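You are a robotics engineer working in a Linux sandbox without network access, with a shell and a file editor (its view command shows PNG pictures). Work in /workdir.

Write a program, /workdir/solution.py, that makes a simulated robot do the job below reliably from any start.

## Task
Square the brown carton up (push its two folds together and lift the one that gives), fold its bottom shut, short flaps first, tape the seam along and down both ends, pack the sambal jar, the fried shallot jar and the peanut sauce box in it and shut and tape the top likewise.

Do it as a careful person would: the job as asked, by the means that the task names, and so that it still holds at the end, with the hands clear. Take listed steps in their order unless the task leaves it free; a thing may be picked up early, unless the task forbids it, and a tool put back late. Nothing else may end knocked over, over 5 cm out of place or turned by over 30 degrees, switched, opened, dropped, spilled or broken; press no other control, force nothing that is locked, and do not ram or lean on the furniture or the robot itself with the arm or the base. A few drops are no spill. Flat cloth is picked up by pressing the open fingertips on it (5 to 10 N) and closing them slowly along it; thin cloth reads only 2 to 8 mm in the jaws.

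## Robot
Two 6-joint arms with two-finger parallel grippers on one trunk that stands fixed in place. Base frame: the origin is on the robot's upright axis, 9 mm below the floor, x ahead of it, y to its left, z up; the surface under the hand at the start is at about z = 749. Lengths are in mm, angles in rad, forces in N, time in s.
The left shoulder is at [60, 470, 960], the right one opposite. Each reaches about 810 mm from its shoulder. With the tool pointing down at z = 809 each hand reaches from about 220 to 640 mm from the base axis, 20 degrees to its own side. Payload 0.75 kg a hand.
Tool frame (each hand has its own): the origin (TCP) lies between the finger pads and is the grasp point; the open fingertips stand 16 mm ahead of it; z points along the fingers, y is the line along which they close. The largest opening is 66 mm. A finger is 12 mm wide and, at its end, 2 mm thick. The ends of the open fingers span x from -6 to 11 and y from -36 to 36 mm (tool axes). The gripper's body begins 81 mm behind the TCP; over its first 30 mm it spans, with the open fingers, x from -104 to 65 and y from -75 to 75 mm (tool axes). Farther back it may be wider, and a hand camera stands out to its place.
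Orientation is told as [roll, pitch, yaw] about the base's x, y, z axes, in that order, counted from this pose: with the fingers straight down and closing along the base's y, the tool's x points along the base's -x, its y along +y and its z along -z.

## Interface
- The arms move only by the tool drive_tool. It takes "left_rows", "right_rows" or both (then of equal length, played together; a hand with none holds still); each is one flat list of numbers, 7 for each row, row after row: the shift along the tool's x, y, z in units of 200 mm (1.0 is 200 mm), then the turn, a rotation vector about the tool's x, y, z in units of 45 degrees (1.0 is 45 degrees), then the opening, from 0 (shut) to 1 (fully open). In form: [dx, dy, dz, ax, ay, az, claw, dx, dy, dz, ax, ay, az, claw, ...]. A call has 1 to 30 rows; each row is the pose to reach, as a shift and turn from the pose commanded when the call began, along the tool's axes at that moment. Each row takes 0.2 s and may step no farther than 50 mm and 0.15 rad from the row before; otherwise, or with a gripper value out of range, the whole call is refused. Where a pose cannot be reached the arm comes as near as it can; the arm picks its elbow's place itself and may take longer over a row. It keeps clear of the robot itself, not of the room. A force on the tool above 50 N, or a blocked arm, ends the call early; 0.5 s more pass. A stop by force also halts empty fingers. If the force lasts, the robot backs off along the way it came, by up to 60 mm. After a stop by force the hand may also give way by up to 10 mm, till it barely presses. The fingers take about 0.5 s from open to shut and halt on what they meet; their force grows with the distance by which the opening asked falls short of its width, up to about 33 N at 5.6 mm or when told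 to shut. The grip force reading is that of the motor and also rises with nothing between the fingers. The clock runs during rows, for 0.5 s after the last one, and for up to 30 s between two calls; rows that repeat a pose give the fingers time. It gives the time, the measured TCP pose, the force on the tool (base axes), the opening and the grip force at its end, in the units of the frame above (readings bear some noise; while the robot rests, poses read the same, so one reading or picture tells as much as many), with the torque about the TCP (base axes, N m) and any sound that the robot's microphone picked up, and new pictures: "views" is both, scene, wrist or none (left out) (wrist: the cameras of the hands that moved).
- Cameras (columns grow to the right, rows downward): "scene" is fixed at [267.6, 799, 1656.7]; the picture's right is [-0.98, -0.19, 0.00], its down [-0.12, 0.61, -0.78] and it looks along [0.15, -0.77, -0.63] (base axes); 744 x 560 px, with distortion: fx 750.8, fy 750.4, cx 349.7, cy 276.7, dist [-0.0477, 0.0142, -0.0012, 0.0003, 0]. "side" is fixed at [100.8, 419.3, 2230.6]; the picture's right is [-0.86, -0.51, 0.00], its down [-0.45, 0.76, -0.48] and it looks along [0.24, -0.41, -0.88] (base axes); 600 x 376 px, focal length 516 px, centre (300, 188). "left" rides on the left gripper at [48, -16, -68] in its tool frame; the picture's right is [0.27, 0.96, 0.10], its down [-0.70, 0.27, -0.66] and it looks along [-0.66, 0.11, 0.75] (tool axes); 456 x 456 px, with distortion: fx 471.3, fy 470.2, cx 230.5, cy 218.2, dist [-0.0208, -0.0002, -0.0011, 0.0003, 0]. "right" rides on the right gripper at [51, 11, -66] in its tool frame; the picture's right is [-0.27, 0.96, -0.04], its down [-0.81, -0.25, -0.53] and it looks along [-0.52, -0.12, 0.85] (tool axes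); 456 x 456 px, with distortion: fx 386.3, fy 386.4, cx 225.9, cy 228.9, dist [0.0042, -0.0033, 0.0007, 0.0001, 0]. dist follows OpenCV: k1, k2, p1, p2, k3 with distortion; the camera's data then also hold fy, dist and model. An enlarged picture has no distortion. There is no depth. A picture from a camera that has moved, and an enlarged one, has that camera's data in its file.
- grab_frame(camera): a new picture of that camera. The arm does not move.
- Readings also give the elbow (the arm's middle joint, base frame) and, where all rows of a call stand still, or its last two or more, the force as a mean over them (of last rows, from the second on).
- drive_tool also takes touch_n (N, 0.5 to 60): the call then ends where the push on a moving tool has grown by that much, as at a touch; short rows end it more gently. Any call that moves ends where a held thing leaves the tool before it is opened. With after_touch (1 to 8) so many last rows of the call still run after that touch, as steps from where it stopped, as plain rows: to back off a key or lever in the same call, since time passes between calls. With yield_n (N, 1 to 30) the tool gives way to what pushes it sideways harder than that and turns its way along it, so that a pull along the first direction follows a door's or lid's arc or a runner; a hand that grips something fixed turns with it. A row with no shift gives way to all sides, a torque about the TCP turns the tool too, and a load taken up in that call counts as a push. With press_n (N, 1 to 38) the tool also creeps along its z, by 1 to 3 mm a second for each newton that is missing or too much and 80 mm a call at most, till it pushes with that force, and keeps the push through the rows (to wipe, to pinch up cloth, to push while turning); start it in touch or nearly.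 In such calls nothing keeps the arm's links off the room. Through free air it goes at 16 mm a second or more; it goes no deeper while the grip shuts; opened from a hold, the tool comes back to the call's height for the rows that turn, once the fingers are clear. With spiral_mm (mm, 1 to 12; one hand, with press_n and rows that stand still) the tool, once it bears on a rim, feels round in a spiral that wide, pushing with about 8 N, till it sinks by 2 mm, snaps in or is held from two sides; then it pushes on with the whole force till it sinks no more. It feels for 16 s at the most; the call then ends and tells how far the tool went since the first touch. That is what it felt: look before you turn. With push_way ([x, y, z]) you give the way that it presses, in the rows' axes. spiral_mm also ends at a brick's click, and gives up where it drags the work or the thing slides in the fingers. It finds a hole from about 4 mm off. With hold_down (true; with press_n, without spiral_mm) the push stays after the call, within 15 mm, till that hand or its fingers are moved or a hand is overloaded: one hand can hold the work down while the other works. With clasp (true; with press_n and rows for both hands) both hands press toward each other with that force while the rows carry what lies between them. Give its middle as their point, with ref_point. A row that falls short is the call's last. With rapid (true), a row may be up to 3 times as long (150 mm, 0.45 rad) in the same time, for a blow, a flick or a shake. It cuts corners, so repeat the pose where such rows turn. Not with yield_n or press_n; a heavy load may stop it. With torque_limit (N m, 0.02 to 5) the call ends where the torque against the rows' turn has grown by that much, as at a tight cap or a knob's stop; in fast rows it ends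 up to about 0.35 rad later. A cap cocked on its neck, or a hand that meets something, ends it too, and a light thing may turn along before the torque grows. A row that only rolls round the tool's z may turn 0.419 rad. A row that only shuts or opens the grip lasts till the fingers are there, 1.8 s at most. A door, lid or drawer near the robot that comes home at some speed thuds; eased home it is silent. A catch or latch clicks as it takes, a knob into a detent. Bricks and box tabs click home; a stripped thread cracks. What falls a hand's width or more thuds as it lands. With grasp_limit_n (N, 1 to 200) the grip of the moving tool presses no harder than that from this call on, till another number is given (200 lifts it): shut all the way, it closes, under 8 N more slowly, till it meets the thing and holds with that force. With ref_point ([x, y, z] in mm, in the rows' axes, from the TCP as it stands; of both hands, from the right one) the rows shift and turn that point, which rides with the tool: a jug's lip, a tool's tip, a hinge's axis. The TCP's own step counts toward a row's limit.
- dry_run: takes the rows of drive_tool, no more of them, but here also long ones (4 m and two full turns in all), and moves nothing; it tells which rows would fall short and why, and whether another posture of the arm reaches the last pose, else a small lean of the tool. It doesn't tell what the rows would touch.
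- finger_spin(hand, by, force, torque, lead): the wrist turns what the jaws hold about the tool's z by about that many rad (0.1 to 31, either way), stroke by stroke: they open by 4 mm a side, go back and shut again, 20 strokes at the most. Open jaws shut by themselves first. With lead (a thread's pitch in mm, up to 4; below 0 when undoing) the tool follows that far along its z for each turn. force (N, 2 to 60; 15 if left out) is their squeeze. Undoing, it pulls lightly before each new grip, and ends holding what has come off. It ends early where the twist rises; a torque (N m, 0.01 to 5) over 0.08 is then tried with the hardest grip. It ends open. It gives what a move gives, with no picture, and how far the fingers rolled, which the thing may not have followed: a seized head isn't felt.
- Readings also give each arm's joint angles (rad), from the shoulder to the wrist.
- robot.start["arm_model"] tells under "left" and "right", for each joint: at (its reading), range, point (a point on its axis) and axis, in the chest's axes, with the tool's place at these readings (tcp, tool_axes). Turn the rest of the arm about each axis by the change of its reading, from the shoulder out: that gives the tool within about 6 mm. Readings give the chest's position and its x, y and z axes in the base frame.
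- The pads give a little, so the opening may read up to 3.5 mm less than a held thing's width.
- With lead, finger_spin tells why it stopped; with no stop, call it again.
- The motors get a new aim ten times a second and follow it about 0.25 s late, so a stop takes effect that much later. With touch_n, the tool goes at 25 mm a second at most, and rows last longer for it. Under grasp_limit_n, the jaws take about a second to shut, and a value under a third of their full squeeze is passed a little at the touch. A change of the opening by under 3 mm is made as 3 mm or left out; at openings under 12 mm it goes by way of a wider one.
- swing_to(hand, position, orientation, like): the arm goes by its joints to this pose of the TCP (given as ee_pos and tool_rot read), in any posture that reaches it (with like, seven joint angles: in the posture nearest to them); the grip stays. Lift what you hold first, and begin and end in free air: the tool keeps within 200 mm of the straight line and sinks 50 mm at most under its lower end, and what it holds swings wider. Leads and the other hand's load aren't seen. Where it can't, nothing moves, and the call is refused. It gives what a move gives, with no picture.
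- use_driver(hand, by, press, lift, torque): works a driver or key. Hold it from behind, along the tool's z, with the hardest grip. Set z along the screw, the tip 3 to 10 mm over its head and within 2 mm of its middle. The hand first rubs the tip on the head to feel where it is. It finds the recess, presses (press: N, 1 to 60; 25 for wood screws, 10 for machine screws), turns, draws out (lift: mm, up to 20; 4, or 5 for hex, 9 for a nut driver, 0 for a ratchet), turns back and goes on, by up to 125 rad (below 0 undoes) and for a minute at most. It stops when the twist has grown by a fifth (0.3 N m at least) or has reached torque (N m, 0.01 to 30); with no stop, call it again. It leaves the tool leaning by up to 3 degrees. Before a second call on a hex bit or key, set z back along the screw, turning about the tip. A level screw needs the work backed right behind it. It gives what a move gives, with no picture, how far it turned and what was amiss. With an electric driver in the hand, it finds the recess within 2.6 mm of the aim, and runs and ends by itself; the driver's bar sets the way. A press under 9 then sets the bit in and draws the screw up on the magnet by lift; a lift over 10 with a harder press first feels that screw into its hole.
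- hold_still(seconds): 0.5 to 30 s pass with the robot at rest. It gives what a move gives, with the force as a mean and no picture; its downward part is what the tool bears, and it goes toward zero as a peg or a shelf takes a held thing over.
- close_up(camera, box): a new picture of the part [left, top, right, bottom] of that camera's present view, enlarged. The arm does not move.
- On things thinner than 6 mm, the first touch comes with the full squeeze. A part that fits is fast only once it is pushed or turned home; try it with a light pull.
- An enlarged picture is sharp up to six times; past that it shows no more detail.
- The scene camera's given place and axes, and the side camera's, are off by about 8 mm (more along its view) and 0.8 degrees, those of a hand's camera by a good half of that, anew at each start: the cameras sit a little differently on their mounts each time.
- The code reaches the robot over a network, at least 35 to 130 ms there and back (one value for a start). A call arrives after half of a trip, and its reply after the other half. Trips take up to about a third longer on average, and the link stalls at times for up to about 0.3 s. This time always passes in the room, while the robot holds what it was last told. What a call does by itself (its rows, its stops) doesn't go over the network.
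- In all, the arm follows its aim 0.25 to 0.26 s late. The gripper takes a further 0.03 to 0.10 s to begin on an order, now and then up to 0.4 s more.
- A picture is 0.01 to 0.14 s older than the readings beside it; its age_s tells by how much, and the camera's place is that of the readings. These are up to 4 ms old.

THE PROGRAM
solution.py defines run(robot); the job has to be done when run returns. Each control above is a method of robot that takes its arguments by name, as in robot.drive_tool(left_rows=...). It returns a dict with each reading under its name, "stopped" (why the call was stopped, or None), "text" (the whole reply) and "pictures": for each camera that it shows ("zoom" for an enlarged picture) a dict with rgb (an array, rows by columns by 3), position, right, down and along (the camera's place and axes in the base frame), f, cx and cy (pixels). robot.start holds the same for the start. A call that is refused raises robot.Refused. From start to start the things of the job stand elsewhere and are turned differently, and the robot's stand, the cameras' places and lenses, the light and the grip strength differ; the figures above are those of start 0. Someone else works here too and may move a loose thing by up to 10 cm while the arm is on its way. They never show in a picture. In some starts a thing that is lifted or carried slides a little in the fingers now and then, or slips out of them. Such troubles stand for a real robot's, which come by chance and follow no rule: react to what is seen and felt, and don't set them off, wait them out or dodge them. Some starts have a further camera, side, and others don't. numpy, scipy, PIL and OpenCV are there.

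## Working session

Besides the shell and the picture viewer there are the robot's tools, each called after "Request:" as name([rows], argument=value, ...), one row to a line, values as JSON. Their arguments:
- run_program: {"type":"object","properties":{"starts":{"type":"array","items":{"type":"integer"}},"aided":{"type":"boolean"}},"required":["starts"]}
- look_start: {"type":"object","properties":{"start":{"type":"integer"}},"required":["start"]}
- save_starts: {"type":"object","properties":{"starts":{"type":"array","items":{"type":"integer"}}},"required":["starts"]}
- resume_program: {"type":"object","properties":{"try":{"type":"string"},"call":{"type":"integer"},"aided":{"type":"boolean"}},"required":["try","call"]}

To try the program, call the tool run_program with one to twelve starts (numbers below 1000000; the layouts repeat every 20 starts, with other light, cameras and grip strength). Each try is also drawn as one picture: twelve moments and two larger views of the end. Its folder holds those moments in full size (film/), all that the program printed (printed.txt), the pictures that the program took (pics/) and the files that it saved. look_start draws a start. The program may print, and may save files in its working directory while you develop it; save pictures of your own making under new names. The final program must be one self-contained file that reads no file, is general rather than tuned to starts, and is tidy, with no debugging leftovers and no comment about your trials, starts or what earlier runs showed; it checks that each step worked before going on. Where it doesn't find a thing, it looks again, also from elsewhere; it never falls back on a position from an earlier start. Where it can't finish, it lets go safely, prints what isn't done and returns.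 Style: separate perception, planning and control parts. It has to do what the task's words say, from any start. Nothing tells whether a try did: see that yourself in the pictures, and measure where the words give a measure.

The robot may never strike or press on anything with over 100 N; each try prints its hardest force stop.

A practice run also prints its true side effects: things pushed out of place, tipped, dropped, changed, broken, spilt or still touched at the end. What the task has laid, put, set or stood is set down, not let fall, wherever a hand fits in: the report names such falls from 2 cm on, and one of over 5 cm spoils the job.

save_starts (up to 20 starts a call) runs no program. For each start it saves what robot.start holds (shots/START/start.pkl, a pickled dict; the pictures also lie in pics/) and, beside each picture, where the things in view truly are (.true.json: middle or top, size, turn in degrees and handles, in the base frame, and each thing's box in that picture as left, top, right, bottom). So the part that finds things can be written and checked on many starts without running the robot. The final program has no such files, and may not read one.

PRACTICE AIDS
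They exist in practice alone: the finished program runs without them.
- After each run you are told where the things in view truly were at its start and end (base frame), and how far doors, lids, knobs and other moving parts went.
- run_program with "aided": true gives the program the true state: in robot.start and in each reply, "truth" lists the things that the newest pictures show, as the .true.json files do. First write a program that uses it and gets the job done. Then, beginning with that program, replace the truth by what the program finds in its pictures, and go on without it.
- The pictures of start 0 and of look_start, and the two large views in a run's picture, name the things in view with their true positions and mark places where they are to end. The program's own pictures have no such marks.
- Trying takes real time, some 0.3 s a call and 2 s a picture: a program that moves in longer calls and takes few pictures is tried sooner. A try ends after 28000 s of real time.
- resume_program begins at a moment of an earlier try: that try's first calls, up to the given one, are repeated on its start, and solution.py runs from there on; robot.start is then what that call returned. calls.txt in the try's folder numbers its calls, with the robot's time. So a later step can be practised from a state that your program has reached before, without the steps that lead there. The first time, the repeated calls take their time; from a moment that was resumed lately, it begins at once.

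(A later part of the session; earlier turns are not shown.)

```bash
cd /workdir && ls -la . src exp tmp | head -150 && wc -l src/*.py
```

```text
.:
total 132
drwxr-xr-x 10 agent agent  4096 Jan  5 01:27 .
drwxr-xr-x 22 root  root   4096 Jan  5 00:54 ..
drwxr-xr-x  2 agent agent  4096 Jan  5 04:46 __pycache__
-rwxr-xr-x  1 agent agent   179 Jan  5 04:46 b.sh
drwxr-xr-x  2 agent agent  4096 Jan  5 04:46 exp
-rwxr-xr-x  1 agent agent    88 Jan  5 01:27 l.sh
-rwxr-xr-x  1 agent agent    90 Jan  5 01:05 mk.sh
-rw-r--r--  1 agent agent   610 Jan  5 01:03 mont.py
drwxr-xr-x  2 agent agent  4096 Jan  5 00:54 pics
drwxr-xr-x 51 agent agent  4096 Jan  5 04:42 runs
drwxr-xr-x 22 agent agent  4096 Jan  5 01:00 shots
-rw-r--r--  1 agent agent 69209 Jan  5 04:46 solution.py
drwxr-xr-x  2 agent agent  4096 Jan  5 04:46 src
drwxr-xr-x  3 agent agent  4096 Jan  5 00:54 start0
drwxr-xr-x  2 agent agent  4096 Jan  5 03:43 tmp

exp:
total 160
drwxr-xr-x  2 agent agent 4096 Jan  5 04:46 .
drwxr-xr-x 10 agent agent 4096 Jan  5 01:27 ..
-rw-r--r--  1 agent agent 1680 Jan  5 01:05 e1.py
-rw-r--r--  1 agent agent 1260 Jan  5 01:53 e10.py
-rw-r--r--  1 agent agent 1618 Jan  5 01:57 e11.py
-rw-r--r--  1 agent agent  770 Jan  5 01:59 e12.py
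-rw-r--r--  1 agent agent 2319 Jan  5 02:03 e13.py
-rw-r--r--  1 agent agent 1114 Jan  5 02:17 e14.py
-rw-r--r--  1 agent agent 1190 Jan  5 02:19 e15.py
-rw-r--r--  1 agent agent 1196 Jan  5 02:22 e16.py
-rw-r--r--  1 agent agent 1038 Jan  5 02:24 e17.py
-rw-r--r--  1 agent agent 1999 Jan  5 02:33 e18.py
-rw-r--r--  1 agent agent  719 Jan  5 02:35 e19.py
-rw-r--r--  1 agent agent 1723 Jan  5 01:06 e2.py
-rw-r--r--  1 agent agent 1278 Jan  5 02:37 e20.py
-rw-r--r--  1 agent agent 1199 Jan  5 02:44 e21.py
-rw-r--r--  1 agent agent  484 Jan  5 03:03 e22.py
-rw-r--r--  1 agent agent 1308 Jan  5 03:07 e23.py
-rw-r--r--  1 agent agent 1388 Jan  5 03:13 e24.py
-rw-r--r--  1 agent agent  775 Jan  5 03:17 e25.py
-rw-r--r--  1 agent agent 1536 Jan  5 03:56 e26.py
-rw-r--r--  1 agent agent 1378 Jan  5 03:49 e27.py
-rw-r--r--  1 agent agent 1184 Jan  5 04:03 e28.py
-rw-r--r--  1 agent agent  779 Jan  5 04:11 e29.py
-rw-r--r--  1 agent agent  537 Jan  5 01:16 e3.py
-rw-r--r--  1 agent agent  512 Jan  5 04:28 e30.py
-rw-r--r--  1 agent agent 1936 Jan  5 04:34 e31.py
-rw-r--r--  1 agent agent 1546 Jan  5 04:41 e32.py
-rw-r--r--  1 agent agent 2405 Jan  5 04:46 e33.py
-rw-r--r--  1 agent agent 1666 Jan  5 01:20 e4.py
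-rw-r--r--  1 agent agent  203 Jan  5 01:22 e5.py
-rw-r--r--  1 agent agent 1738 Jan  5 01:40 e6.py
-rw-r--r--  1 agent agent 1299 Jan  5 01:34 e7.py
-rw-r--r--  1 agent agent 1454 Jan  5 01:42 e8.py
-rw-r--r--  1 agent agent 1999 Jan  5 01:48 e9.py
-rw-r--r--  1 agent agent 2322 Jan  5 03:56 lib1.py
-rw-r--r--  1 agent agent 6262 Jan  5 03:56 lib2.py
-rw-r--r--  1 agent agent 1858 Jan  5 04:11 lib3.py
-rw-r--r--  1 agent agent  549 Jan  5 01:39 logq.py

src:
total 92
drwxr-xr-x  2 agent agent  4096 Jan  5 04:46 .
drwxr-xr-x 10 agent agent  4096 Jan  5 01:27 ..
-rw-r--r--  1 agent agent  3671 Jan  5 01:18 a_geometry.py
-rw-r--r--  1 agent agent  9131 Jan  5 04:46 b_kinematics.py
-rw-r--r--  1 agent agent  7369 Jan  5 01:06 base0.py
-rw-r--r--  1 agent agent  9143 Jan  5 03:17 c_control.py
-rw-r--r--  1 agent agent 11794 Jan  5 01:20 d_vision.py
-rw-r--r--  1 agent agent  5052 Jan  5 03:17 dev.py
-rw-r--r--  1 agent agent  5165 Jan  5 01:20 e_calib.py
-rw-r--r--  1 agent agent  2491 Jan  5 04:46 f_model.py
-rw-r--r--  1 agent agent  7176 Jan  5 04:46 g_route.py
-rw-r--r--  1 agent agent  2739 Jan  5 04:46 h_plan.py
-rw-r--r--  1 agent agent  1463 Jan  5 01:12 vis0.py

tmp:
total 116648
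drwxr-xr-x  2 agent agent     4096 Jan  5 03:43 .
drwxr-xr-x 10 agent agent     4096 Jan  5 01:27 ..
-rw-r--r--  1 agent agent  1087525 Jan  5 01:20 a.png
-rw-r--r--  1 agent agent      966 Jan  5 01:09 an1.py
-rw-r--r--  1 agent agent      898 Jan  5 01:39 an10.py
-rw-r--r--  1 agent agent      870 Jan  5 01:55 an11.py
-rw-r--r--  1 agent agent      739 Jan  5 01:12 an2.py
-rw-r--r--  1 agent agent     4912 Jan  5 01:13 an3.py
-rw-r--r--  1 agent agent     3212 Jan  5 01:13 an3lib.py
-rw-r--r--  1 agent agent     2950 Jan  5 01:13 an4.py
-rw-r--r--  1 agent agent     3544 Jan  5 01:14 an5.py
-rw-r--r--  1 agent agent     3709 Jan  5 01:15 an6.py
-rw-r--r--  1 agent agent      805 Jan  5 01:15 an7.py
-rw-r--r--  1 agent agent     1106 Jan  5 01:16 an8.py
-rw-r--r--  1 agent agent      985 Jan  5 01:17 an9.py
-rw-r--r--  1 agent agent 36766371 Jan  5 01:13 cal11.pkl
-rw-r--r--  1 agent agent 36766316 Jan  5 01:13 cal23.pkl
-rw-r--r--  1 agent agent 36766316 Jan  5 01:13 cal3.pkl
-rw-r--r--  1 agent agent   203326 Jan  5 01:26 lay.png
-rw-r--r--  1 agent agent     1886 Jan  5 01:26 lay.py
-rw-r--r--  1 agent agent      519 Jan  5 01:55 lib.py
-rw-r--r--  1 agent agent   806422 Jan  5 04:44 m.png
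-rw-r--r--  1 agent agent  3245981 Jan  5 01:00 m0.png
-rw-r--r--  1 agent agent  2132506 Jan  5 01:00 m1.png
-rw-r--r--  1 agent agent     1219 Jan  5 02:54 mock.py
-rw-r--r--  1 agent agent     9743 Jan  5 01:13 o.txt
-rw-r--r--  1 agent agent      275 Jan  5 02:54 off.py
-rw-r--r--  1 agent agent     2039 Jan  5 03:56 s1.py
-rw-r--r--  1 agent agent      565 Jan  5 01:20 t1.py
-rw-r--r--  1 agent agent      824 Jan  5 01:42 top.py
-rw-r--r--  1 agent agent      856 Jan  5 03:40 tops.py
-rw-r--r--  1 agent agent   293516 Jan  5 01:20 v_left.png
-rw-r--r--  1 agent agent   285728 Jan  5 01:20 v_right.png
-rw-r--r--  1 agent agent   599207 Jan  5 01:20 v_scene.png
-rw-r--r--  1 agent agent   362922 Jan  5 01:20 v_side.png
  149 src/a_geometry.py
  183 src/b_kinematics.py
  138 src/base0.py
  179 src/c_control.py
  241 src/d_vision.py
   85 src/dev.py
  113 src/e_calib.py
   50 src/f_model.py
  145 src/g_route.py
   51 src/h_plan.py
   24 src/vis0.py
 1358 total
```

```bash
cd /workdir && cat exp/e33.py && cat src/h_plan.py && cat src/f_model.py
```

```text
def home_q(rig,h): return rig.arms[h].joints(frame(TOOL_DOWN,(300,-END[h]*640,1060)))
def clasp(robot,rig,cams,table,start,goal,rolls,lift,f=8):
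    boxes=true_boxes(robot.truth,table); t0=time.time()
    path,Q,P=plan_clasp({h:Space(rig,h,boxes,other=home_q(rig,OTHER[h]),opening=50) for h in HANDS},start,goal,rolls,lift)
    print('planned',time.time()-t0,[(deg(Q[h]),(inv(start)@P[h][1])[:3,1]) for h in HANDS])
    for h in HANDS:
        rig.grip(h,50); rig.play({h:Space(rig,h,boxes+[Box(start,vec(104,74,120))]).route(rig.drives[h].goal,Q[h])},200)
    rig.settle(*HANDS); rig.move({h:P[h][1] for h in HANDS},40)
    F=lambda T:{h:-f*END[h]*T[:3,0] for h in HANDS}
    rig.press(F(start)); cstate(robot,'clasp',rig)
    rig.move({h:P[h][2] for h in HANDS},60); cstate(robot,'up',rig)
    rig.move({h:P[h][3:-2] for h in HANDS},90,push=F(goal)); cstate(robot,'turned',rig)
    rig.move({h:P[h][-2] for h in HANDS},50); cstate(robot,'down',rig)
    rig.press({h:0*X for h in HANDS}); rig.move({h:P[h][-1] for h in HANDS},60); return cstate(robot,'off',rig)
def run(robot):
    robot,rig,cams,x=restore(robot,'045_start11/state279.pkl'); table=x['blank'][2,3]; cams.take('side'); robot.truth.pop('red tape gun')
    U=upright(cstate(robot,'start')); F=planar(420,20,table+50,rad(-90))
    C=clasp(robot,rig,cams,table,U,F@spin(0,np.pi),(np.pi,-np.pi),40); dump(robot,rig,cams,**x)
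    K=Carton(upright(C) if C[2,2]>0 else F); boxes=true_boxes(robot.truth,table)+K.panels(); side={'left':1,'right':3}
    def pose(h,a,face,off=0,r=52):
        s=side[h]; z=K.pose[:3,:3]@unit(-END[h]*X*.6-face*SIDES[s]*.3-UP)
        return tips_at(apply(K.flap(s,rad(a)),(face*(4+off),0,r)),aim(z,y=-END[h]*-K.pose[:3,1]*-1))
    def force(h,a,f): return -f*K.flap(side[h],rad(a))[:3,0]
    for h in HANDS: rig.grip(h,0); goto(rig,h,shift(0,0,45)@pose(h,0,-1,15),boxes); print(deg(rig.joints(h)))
    rig.settle(*HANDS); rig.move({h:pose(h,0,-1,15) for h in HANDS})
    for a,f in((0,0),(-30,-1.5),(-60,-3),(-88,-4)):
        rig.move({h:[pose(h,a+15*(a<0),-1),pose(h,a,-1)] for h in HANDS},50,push={h:force(h,a,f) for h in HANDS}); cstate(robot,f'at {a}',rig)
    rig.wait(8)
    rig.move({h:[pose(h,a,-1) for a in(-70,-50,-30,-10)] for h in HANDS},50,push={h:0*X for h in HANDS}); rig.move({h:shift(0,0,60)@rig.goal(h) for h in HANDS}); cstate(robot,'off')
    snap(cams,'a0',K.pose,200); dump(robot,rig,cams,**x)

# ======================================================================================
# Planning: how the hands take hold and move
# ======================================================================================

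def turning_path(start, goal, roll, lift):
    """Poses of the carton from one to another, lifted and rolled about its length by an angle on the way."""
    top = max(start[2, 3], goal[2, 3]) + lift
    raised = [shift((top - pose[2, 3]) * UP) @ pose for pose in (start, goal @ spin(0, -roll))]
    shares = np.linspace(0, 1, 3 + int(abs(roll) / .3))
    return [start, *[blend(*raised, t) @ spin(0, t * roll) for t in shares], goal]


def clasp_poses(hand, path, line, height, pitch):
    """Tool poses that keep the open fingertips on a short wall of the carton all along its path.

    The fingertips lie on a line at a height (both in the carton's frame). The hand rocks about
    that line, so that at either end it comes from above, or else from its own arm's side.
    """
    inward = -END[hand] * X

    def rock(pose):
        toward = heading(pose[:3, :3] @ inward)
        wish = pose[:3, :3].T @ lean(along(toward + .6 * wrap(END[hand] * rad(75) - toward)), np.pi / 2 - pitch)
        return np.arctan2(np.cross(inward, wish) @ line, inward @ wish)

    rocks = np.linspace(rock(path[0]), rock(path[-1]), len(path) - 2)
    return [pose @ tips_at(height * UP - (Carton.OUTER[0] + 6 * abs(np.sin(r))) * inward, expm(r * line) @ aim(inward, y=line))
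            for pose, r in zip(path, [rocks[0], *rocks, rocks[-1]])]


def plan_clasp(spaces, start, goal, rolls, lift):
    """The carton's path, and each hand's first posture and poses, for carrying it between both hands."""
    plans = []
    for roll in rolls:
        path = turning_path(start, goal, roll, lift)
        for line, height in ((Y, 16 * np.sign(goal[2, 2])), (UP, 0)):
            found = {}
            for hand in HANDS:
                options = []
                for sign, pitch in itertools.product((1, -1), rad([24, 14])):
                    poses = clasp_poses(hand, path, sign * line, height, pitch)
                    poses = [shift(35 * END[hand] * start[:3, 0]) @ poses[0], *poses,
                             shift(35 * END[hand] * goal[:3, 0]) @ poses[-1]]
                    options.append((*spaces[hand].rate(poses), poses))
                found[hand] = max(options, key=lambda option: option[0])
            plans.append((min(option[0] for option in found.values()), path, found))
    rating, path, found = max(plans, key=lambda plan: plan[0])
    if rating <= 0:
        raise Trouble("the carton is out of reach of both hands")
    return path, {h: found[h][1] for h in HANDS}, {h: found[h][2] for h in HANDS}

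# ======================================================================================
# Models of the things
# ======================================================================================

SIDES = (X, Y, -X, -Y)                       # outward from a carton's walls; even ones are short
END = {"left": -1, "right": 1}               # the end of the carton at which each hand works
UPPER, LOWER = 0, 1


@dataclass
class Carton:
    """The carton as a tube. Its frame lies in its middle, with x along its length and z along the tube.

    flaps holds how far each flap is folded in, at the +z end and at the -z end; skew is how
    far the short walls lean toward +x from the wall at -y.
    """
    pose: np.ndarray
    flaps: np.ndarray = field(default_factory=lambda: np.zeros((2, 4)))
    skew: float = 0.

    BOARD, FLAP = 3.6, 71.2
    HALF = vec(101.8, 71.8, 0)               # to the middle of the board
    HINGE = (44.2, 48.)                      # along z, for short and long flaps
    SPAN = (67.2, 97.3)                      # half of their widths
    OUTER = vec(103.6, 73.6, 50.)            # half of its size when shut
    RIM = HINGE[1] + FLAP

    def wall(self, side):
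        """Frame in the middle of a wall, with x outward and z along the tube."""
        shear = np.array([[1, np.sin(self.skew), 0], [0, np.cos(self.skew), 0], [0, 0, 1]])
        foot = -self.HALF * Y
        middle = foot + shear @ (SIDES[side] * self.HALF - foot)
        return self.pose @ planar(*middle, heading(SIDES[side]) - (0 if side % 2 else self.skew))

    def flap(self, side, angle=None, end=UPPER):
        """Frame in the middle of a flap's hinge, with x out of its outer face and z along the flap."""
        angle = self.flaps[end, side] if angle is None else angle
        return self.wall(side) @ spin(0, end * np.pi) @ shift(0, 0, self.HINGE[side % 2]) @ spin(1, -angle)

    def panels(self):
        """Its four walls and eight flaps."""
        half = self.BOARD / 2
        walls = [Box(self.wall(s), vec(half, self.HALF[1 - s % 2], self.HINGE[s % 2])) for s in range(4)]
        return walls + [Box.spanning((-half, -self.SPAN[s % 2], 0), (half, self.SPAN[s % 2], self.FLAP), self.flap(s, end=e))
                        for e in (UPPER, LOWER) for s in range(4)]

    def bounds(self):
        corners = apply(inv(self.pose), np.concatenate([panel.corners() for panel in self.panels()]))
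        return Box.spanning(corners.min(0), corners.max(0), self.pose)
```

Request:
resume_program(try="045_start11", call=279, aided=true)

```text
start 11: the program crashed; ended at 665 s after 19 calls; force stops 0; side effects: none; picture: runs/046_start11/film.png
truly, at the start (base frame, mm): brown carton middle [401.0, -71.0, 749.0], turned -68.0 degrees; sambal jar middle [391.0, 219.0, 785.0], turned -80.0 degrees; brown carton inside top [362.0, -87.0, 821.0], turned -68.0 degrees; fried shallot jar middle [372.0, 146.0, 785.0], turned -81.0 degrees; peanut sauce box middle [507.0, 186.0, 768.0], turned 49.0 degrees; brown carton left bottom flap middle [316.0, -73.0, 756.0], turned to 0.0 degrees (shut 90.0, open 0.0); brown carton front bottom flap middle [324.0, -102.0, 749.0], turned to 0.0 degrees (shut 90.0, open 0.0); brown carton left top flap middle [464.0, -13.0, 756.0], turned to 0.0 degrees (shut 90.0, open 0.0); brown carton left wall middle [390.0, -43.0, 756.0], turned to 2.0 degrees (shut 90.0, open 0.0); brown carton back bottom flap middle [376.0, -232.0, 758.0], turned to 0.0 degrees (shut 90.0, open 0.0); brown carton front top flap middle [479.0, -40.0, 749.0], turned to 0.0 degrees (shut 90.0, open 0.0); brown carton back wall middle [453.0, -201.0, 758.0], turned to 178.0 degrees (shut 90.0, open 0.0); brown carton back top flap middle [531.0, -170.0, 758.0], turned to 0.0 degrees (shut 90.0, open 0.0)
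truly, at the end (base frame, mm): brown carton middle [455.0, 28.0, 867.0], turned -98.0 degrees; sambal jar middle [386.0, 420.0, 785.0], turned -80.0 degrees; brown carton inside top [526.0, 18.0, 909.0], turned -98.0 degrees; fried shallot jar middle [310.0, 422.0, 785.0], turned -81.0 degrees; peanut sauce box middle [470.0, 403.0, 768.0], turned 0.0 degrees; brown carton front bottom flap middle [490.0, 23.0, 915.0], turned to 90.2 degrees (shut 90.0, open 0.0); brown carton left bottom flap middle [535.0, 83.0, 911.0], turned to 89.9 degrees (shut 90.0, open 0.0); brown carton back bottom flap middle [562.0, 12.0, 915.0], turned to 90.2 degrees (shut 90.0, open 0.0); brown carton right bottom flap middle [516.0, -48.0, 911.0], turned to 89.9 degrees (shut 90.0, open 0.0); brown carton left wall middle [540.0, 118.0, 867.0], turned to 89.8 degrees (shut 90.0, open 0.0); brown carton right wall middle [512.0, -83.0, 867.0], turned to 89.8 degrees (shut 90.0, open 0.0); brown carton back wall middle [597.0, 7.0, 867.0], turned to 90.2 degrees (shut 90.0, open 0.0); brown carton front top flap middle [455.0, 28.0, 783.0], turned to 1.1 degrees (shut 90.0, open 0.0); brown carton left top flap middle [540.0, 118.0, 787.0], turned to 0.0 degrees (shut 90.0, open 0.0); brown carton right top flap middle [511.0, -83.0, 787.0], turned to -0.0 degrees (shut 90.0, open 0.0); brown carton back top flap middle [596.0, 7.0, 783.0], turned to 1.4 degrees (shut 90.0, open 0.0)
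truly, parts that move: brown carton left bottom flap turns from 90 (shut) to 0 (open) degrees: 0 at the start, 0 to 90 on the way, 89.9 at the end; brown carton front bottom flap turns from 90 (shut) to 0 (open) degrees: 0 at the start, 0 to 90.3 on the way, 90.2 at the end; brown carton left top flap turns from 90 (shut) to 0 (open) degrees: 0 at the start, 0 to 0 on the way, 0 at the end; brown carton left wall turns from 90 (shut) to 0 (open) degrees: 2 at the start, 2 to 89.9 on the way, 89.8 at the end; brown carton back bottom flap turns from 90 (shut) to 0 (open) degrees: 0 at the start, 0 to 90.3 on the way, 90.2 at the end; brown carton front top flap turns from 90 (shut) to 0 (open) degrees: 0 at the start, -1.8 to 1.1 on the way, 1.1 at the end; brown carton back wall turns from 90 (shut) to 0 (open) degrees: 178 at the start, 90.1 to 178 on the way, 90.2 at the end; brown carton back top flap turns from 90 (shut) to 0 (open) degrees: 0 at the start, 0 to 4.4 on the way, 1.4 at the end
Traceback (most recent call last):
  File "solution.py", line 1366, in run
    for h in HANDS: rig.grip(h,0); goto(rig,h,shift(0,0,45)@pose(h,0,-1,15),boxes); print(deg(rig.joints(h)))
                                   ~~~~^^^^^^^^^^^^^^^^^^^^^^^^^^^^^^^^^^^^^^^^^^^
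  File "solution.py", line 1196, in goto
    rig.play({h:Space(rig,h,boxes).route(rig.drives[h].goal,q)},speed)
    ~~~~~~~~^^^^^^^^^^^^^^^^^^^^^^^^^^^^^^^^^^^^^^^^^^^^^^^^^^^^^^^^^^
  File "solution.py", line 462, in play
    self._send(rows, **options)
    ~~~~~~~~~~^^^^^^^^^^^^^^^^^
  File "solution.py", line 422, in _send
    raise Stopped(self.reading["stopped"] or short[0])
<run_path>.Stopped: right hand out of reach, approached as far as the arm can: row 14 (row 14: the arm would meet the other arm; short by 5.0 mm and 0.017 rad)
```

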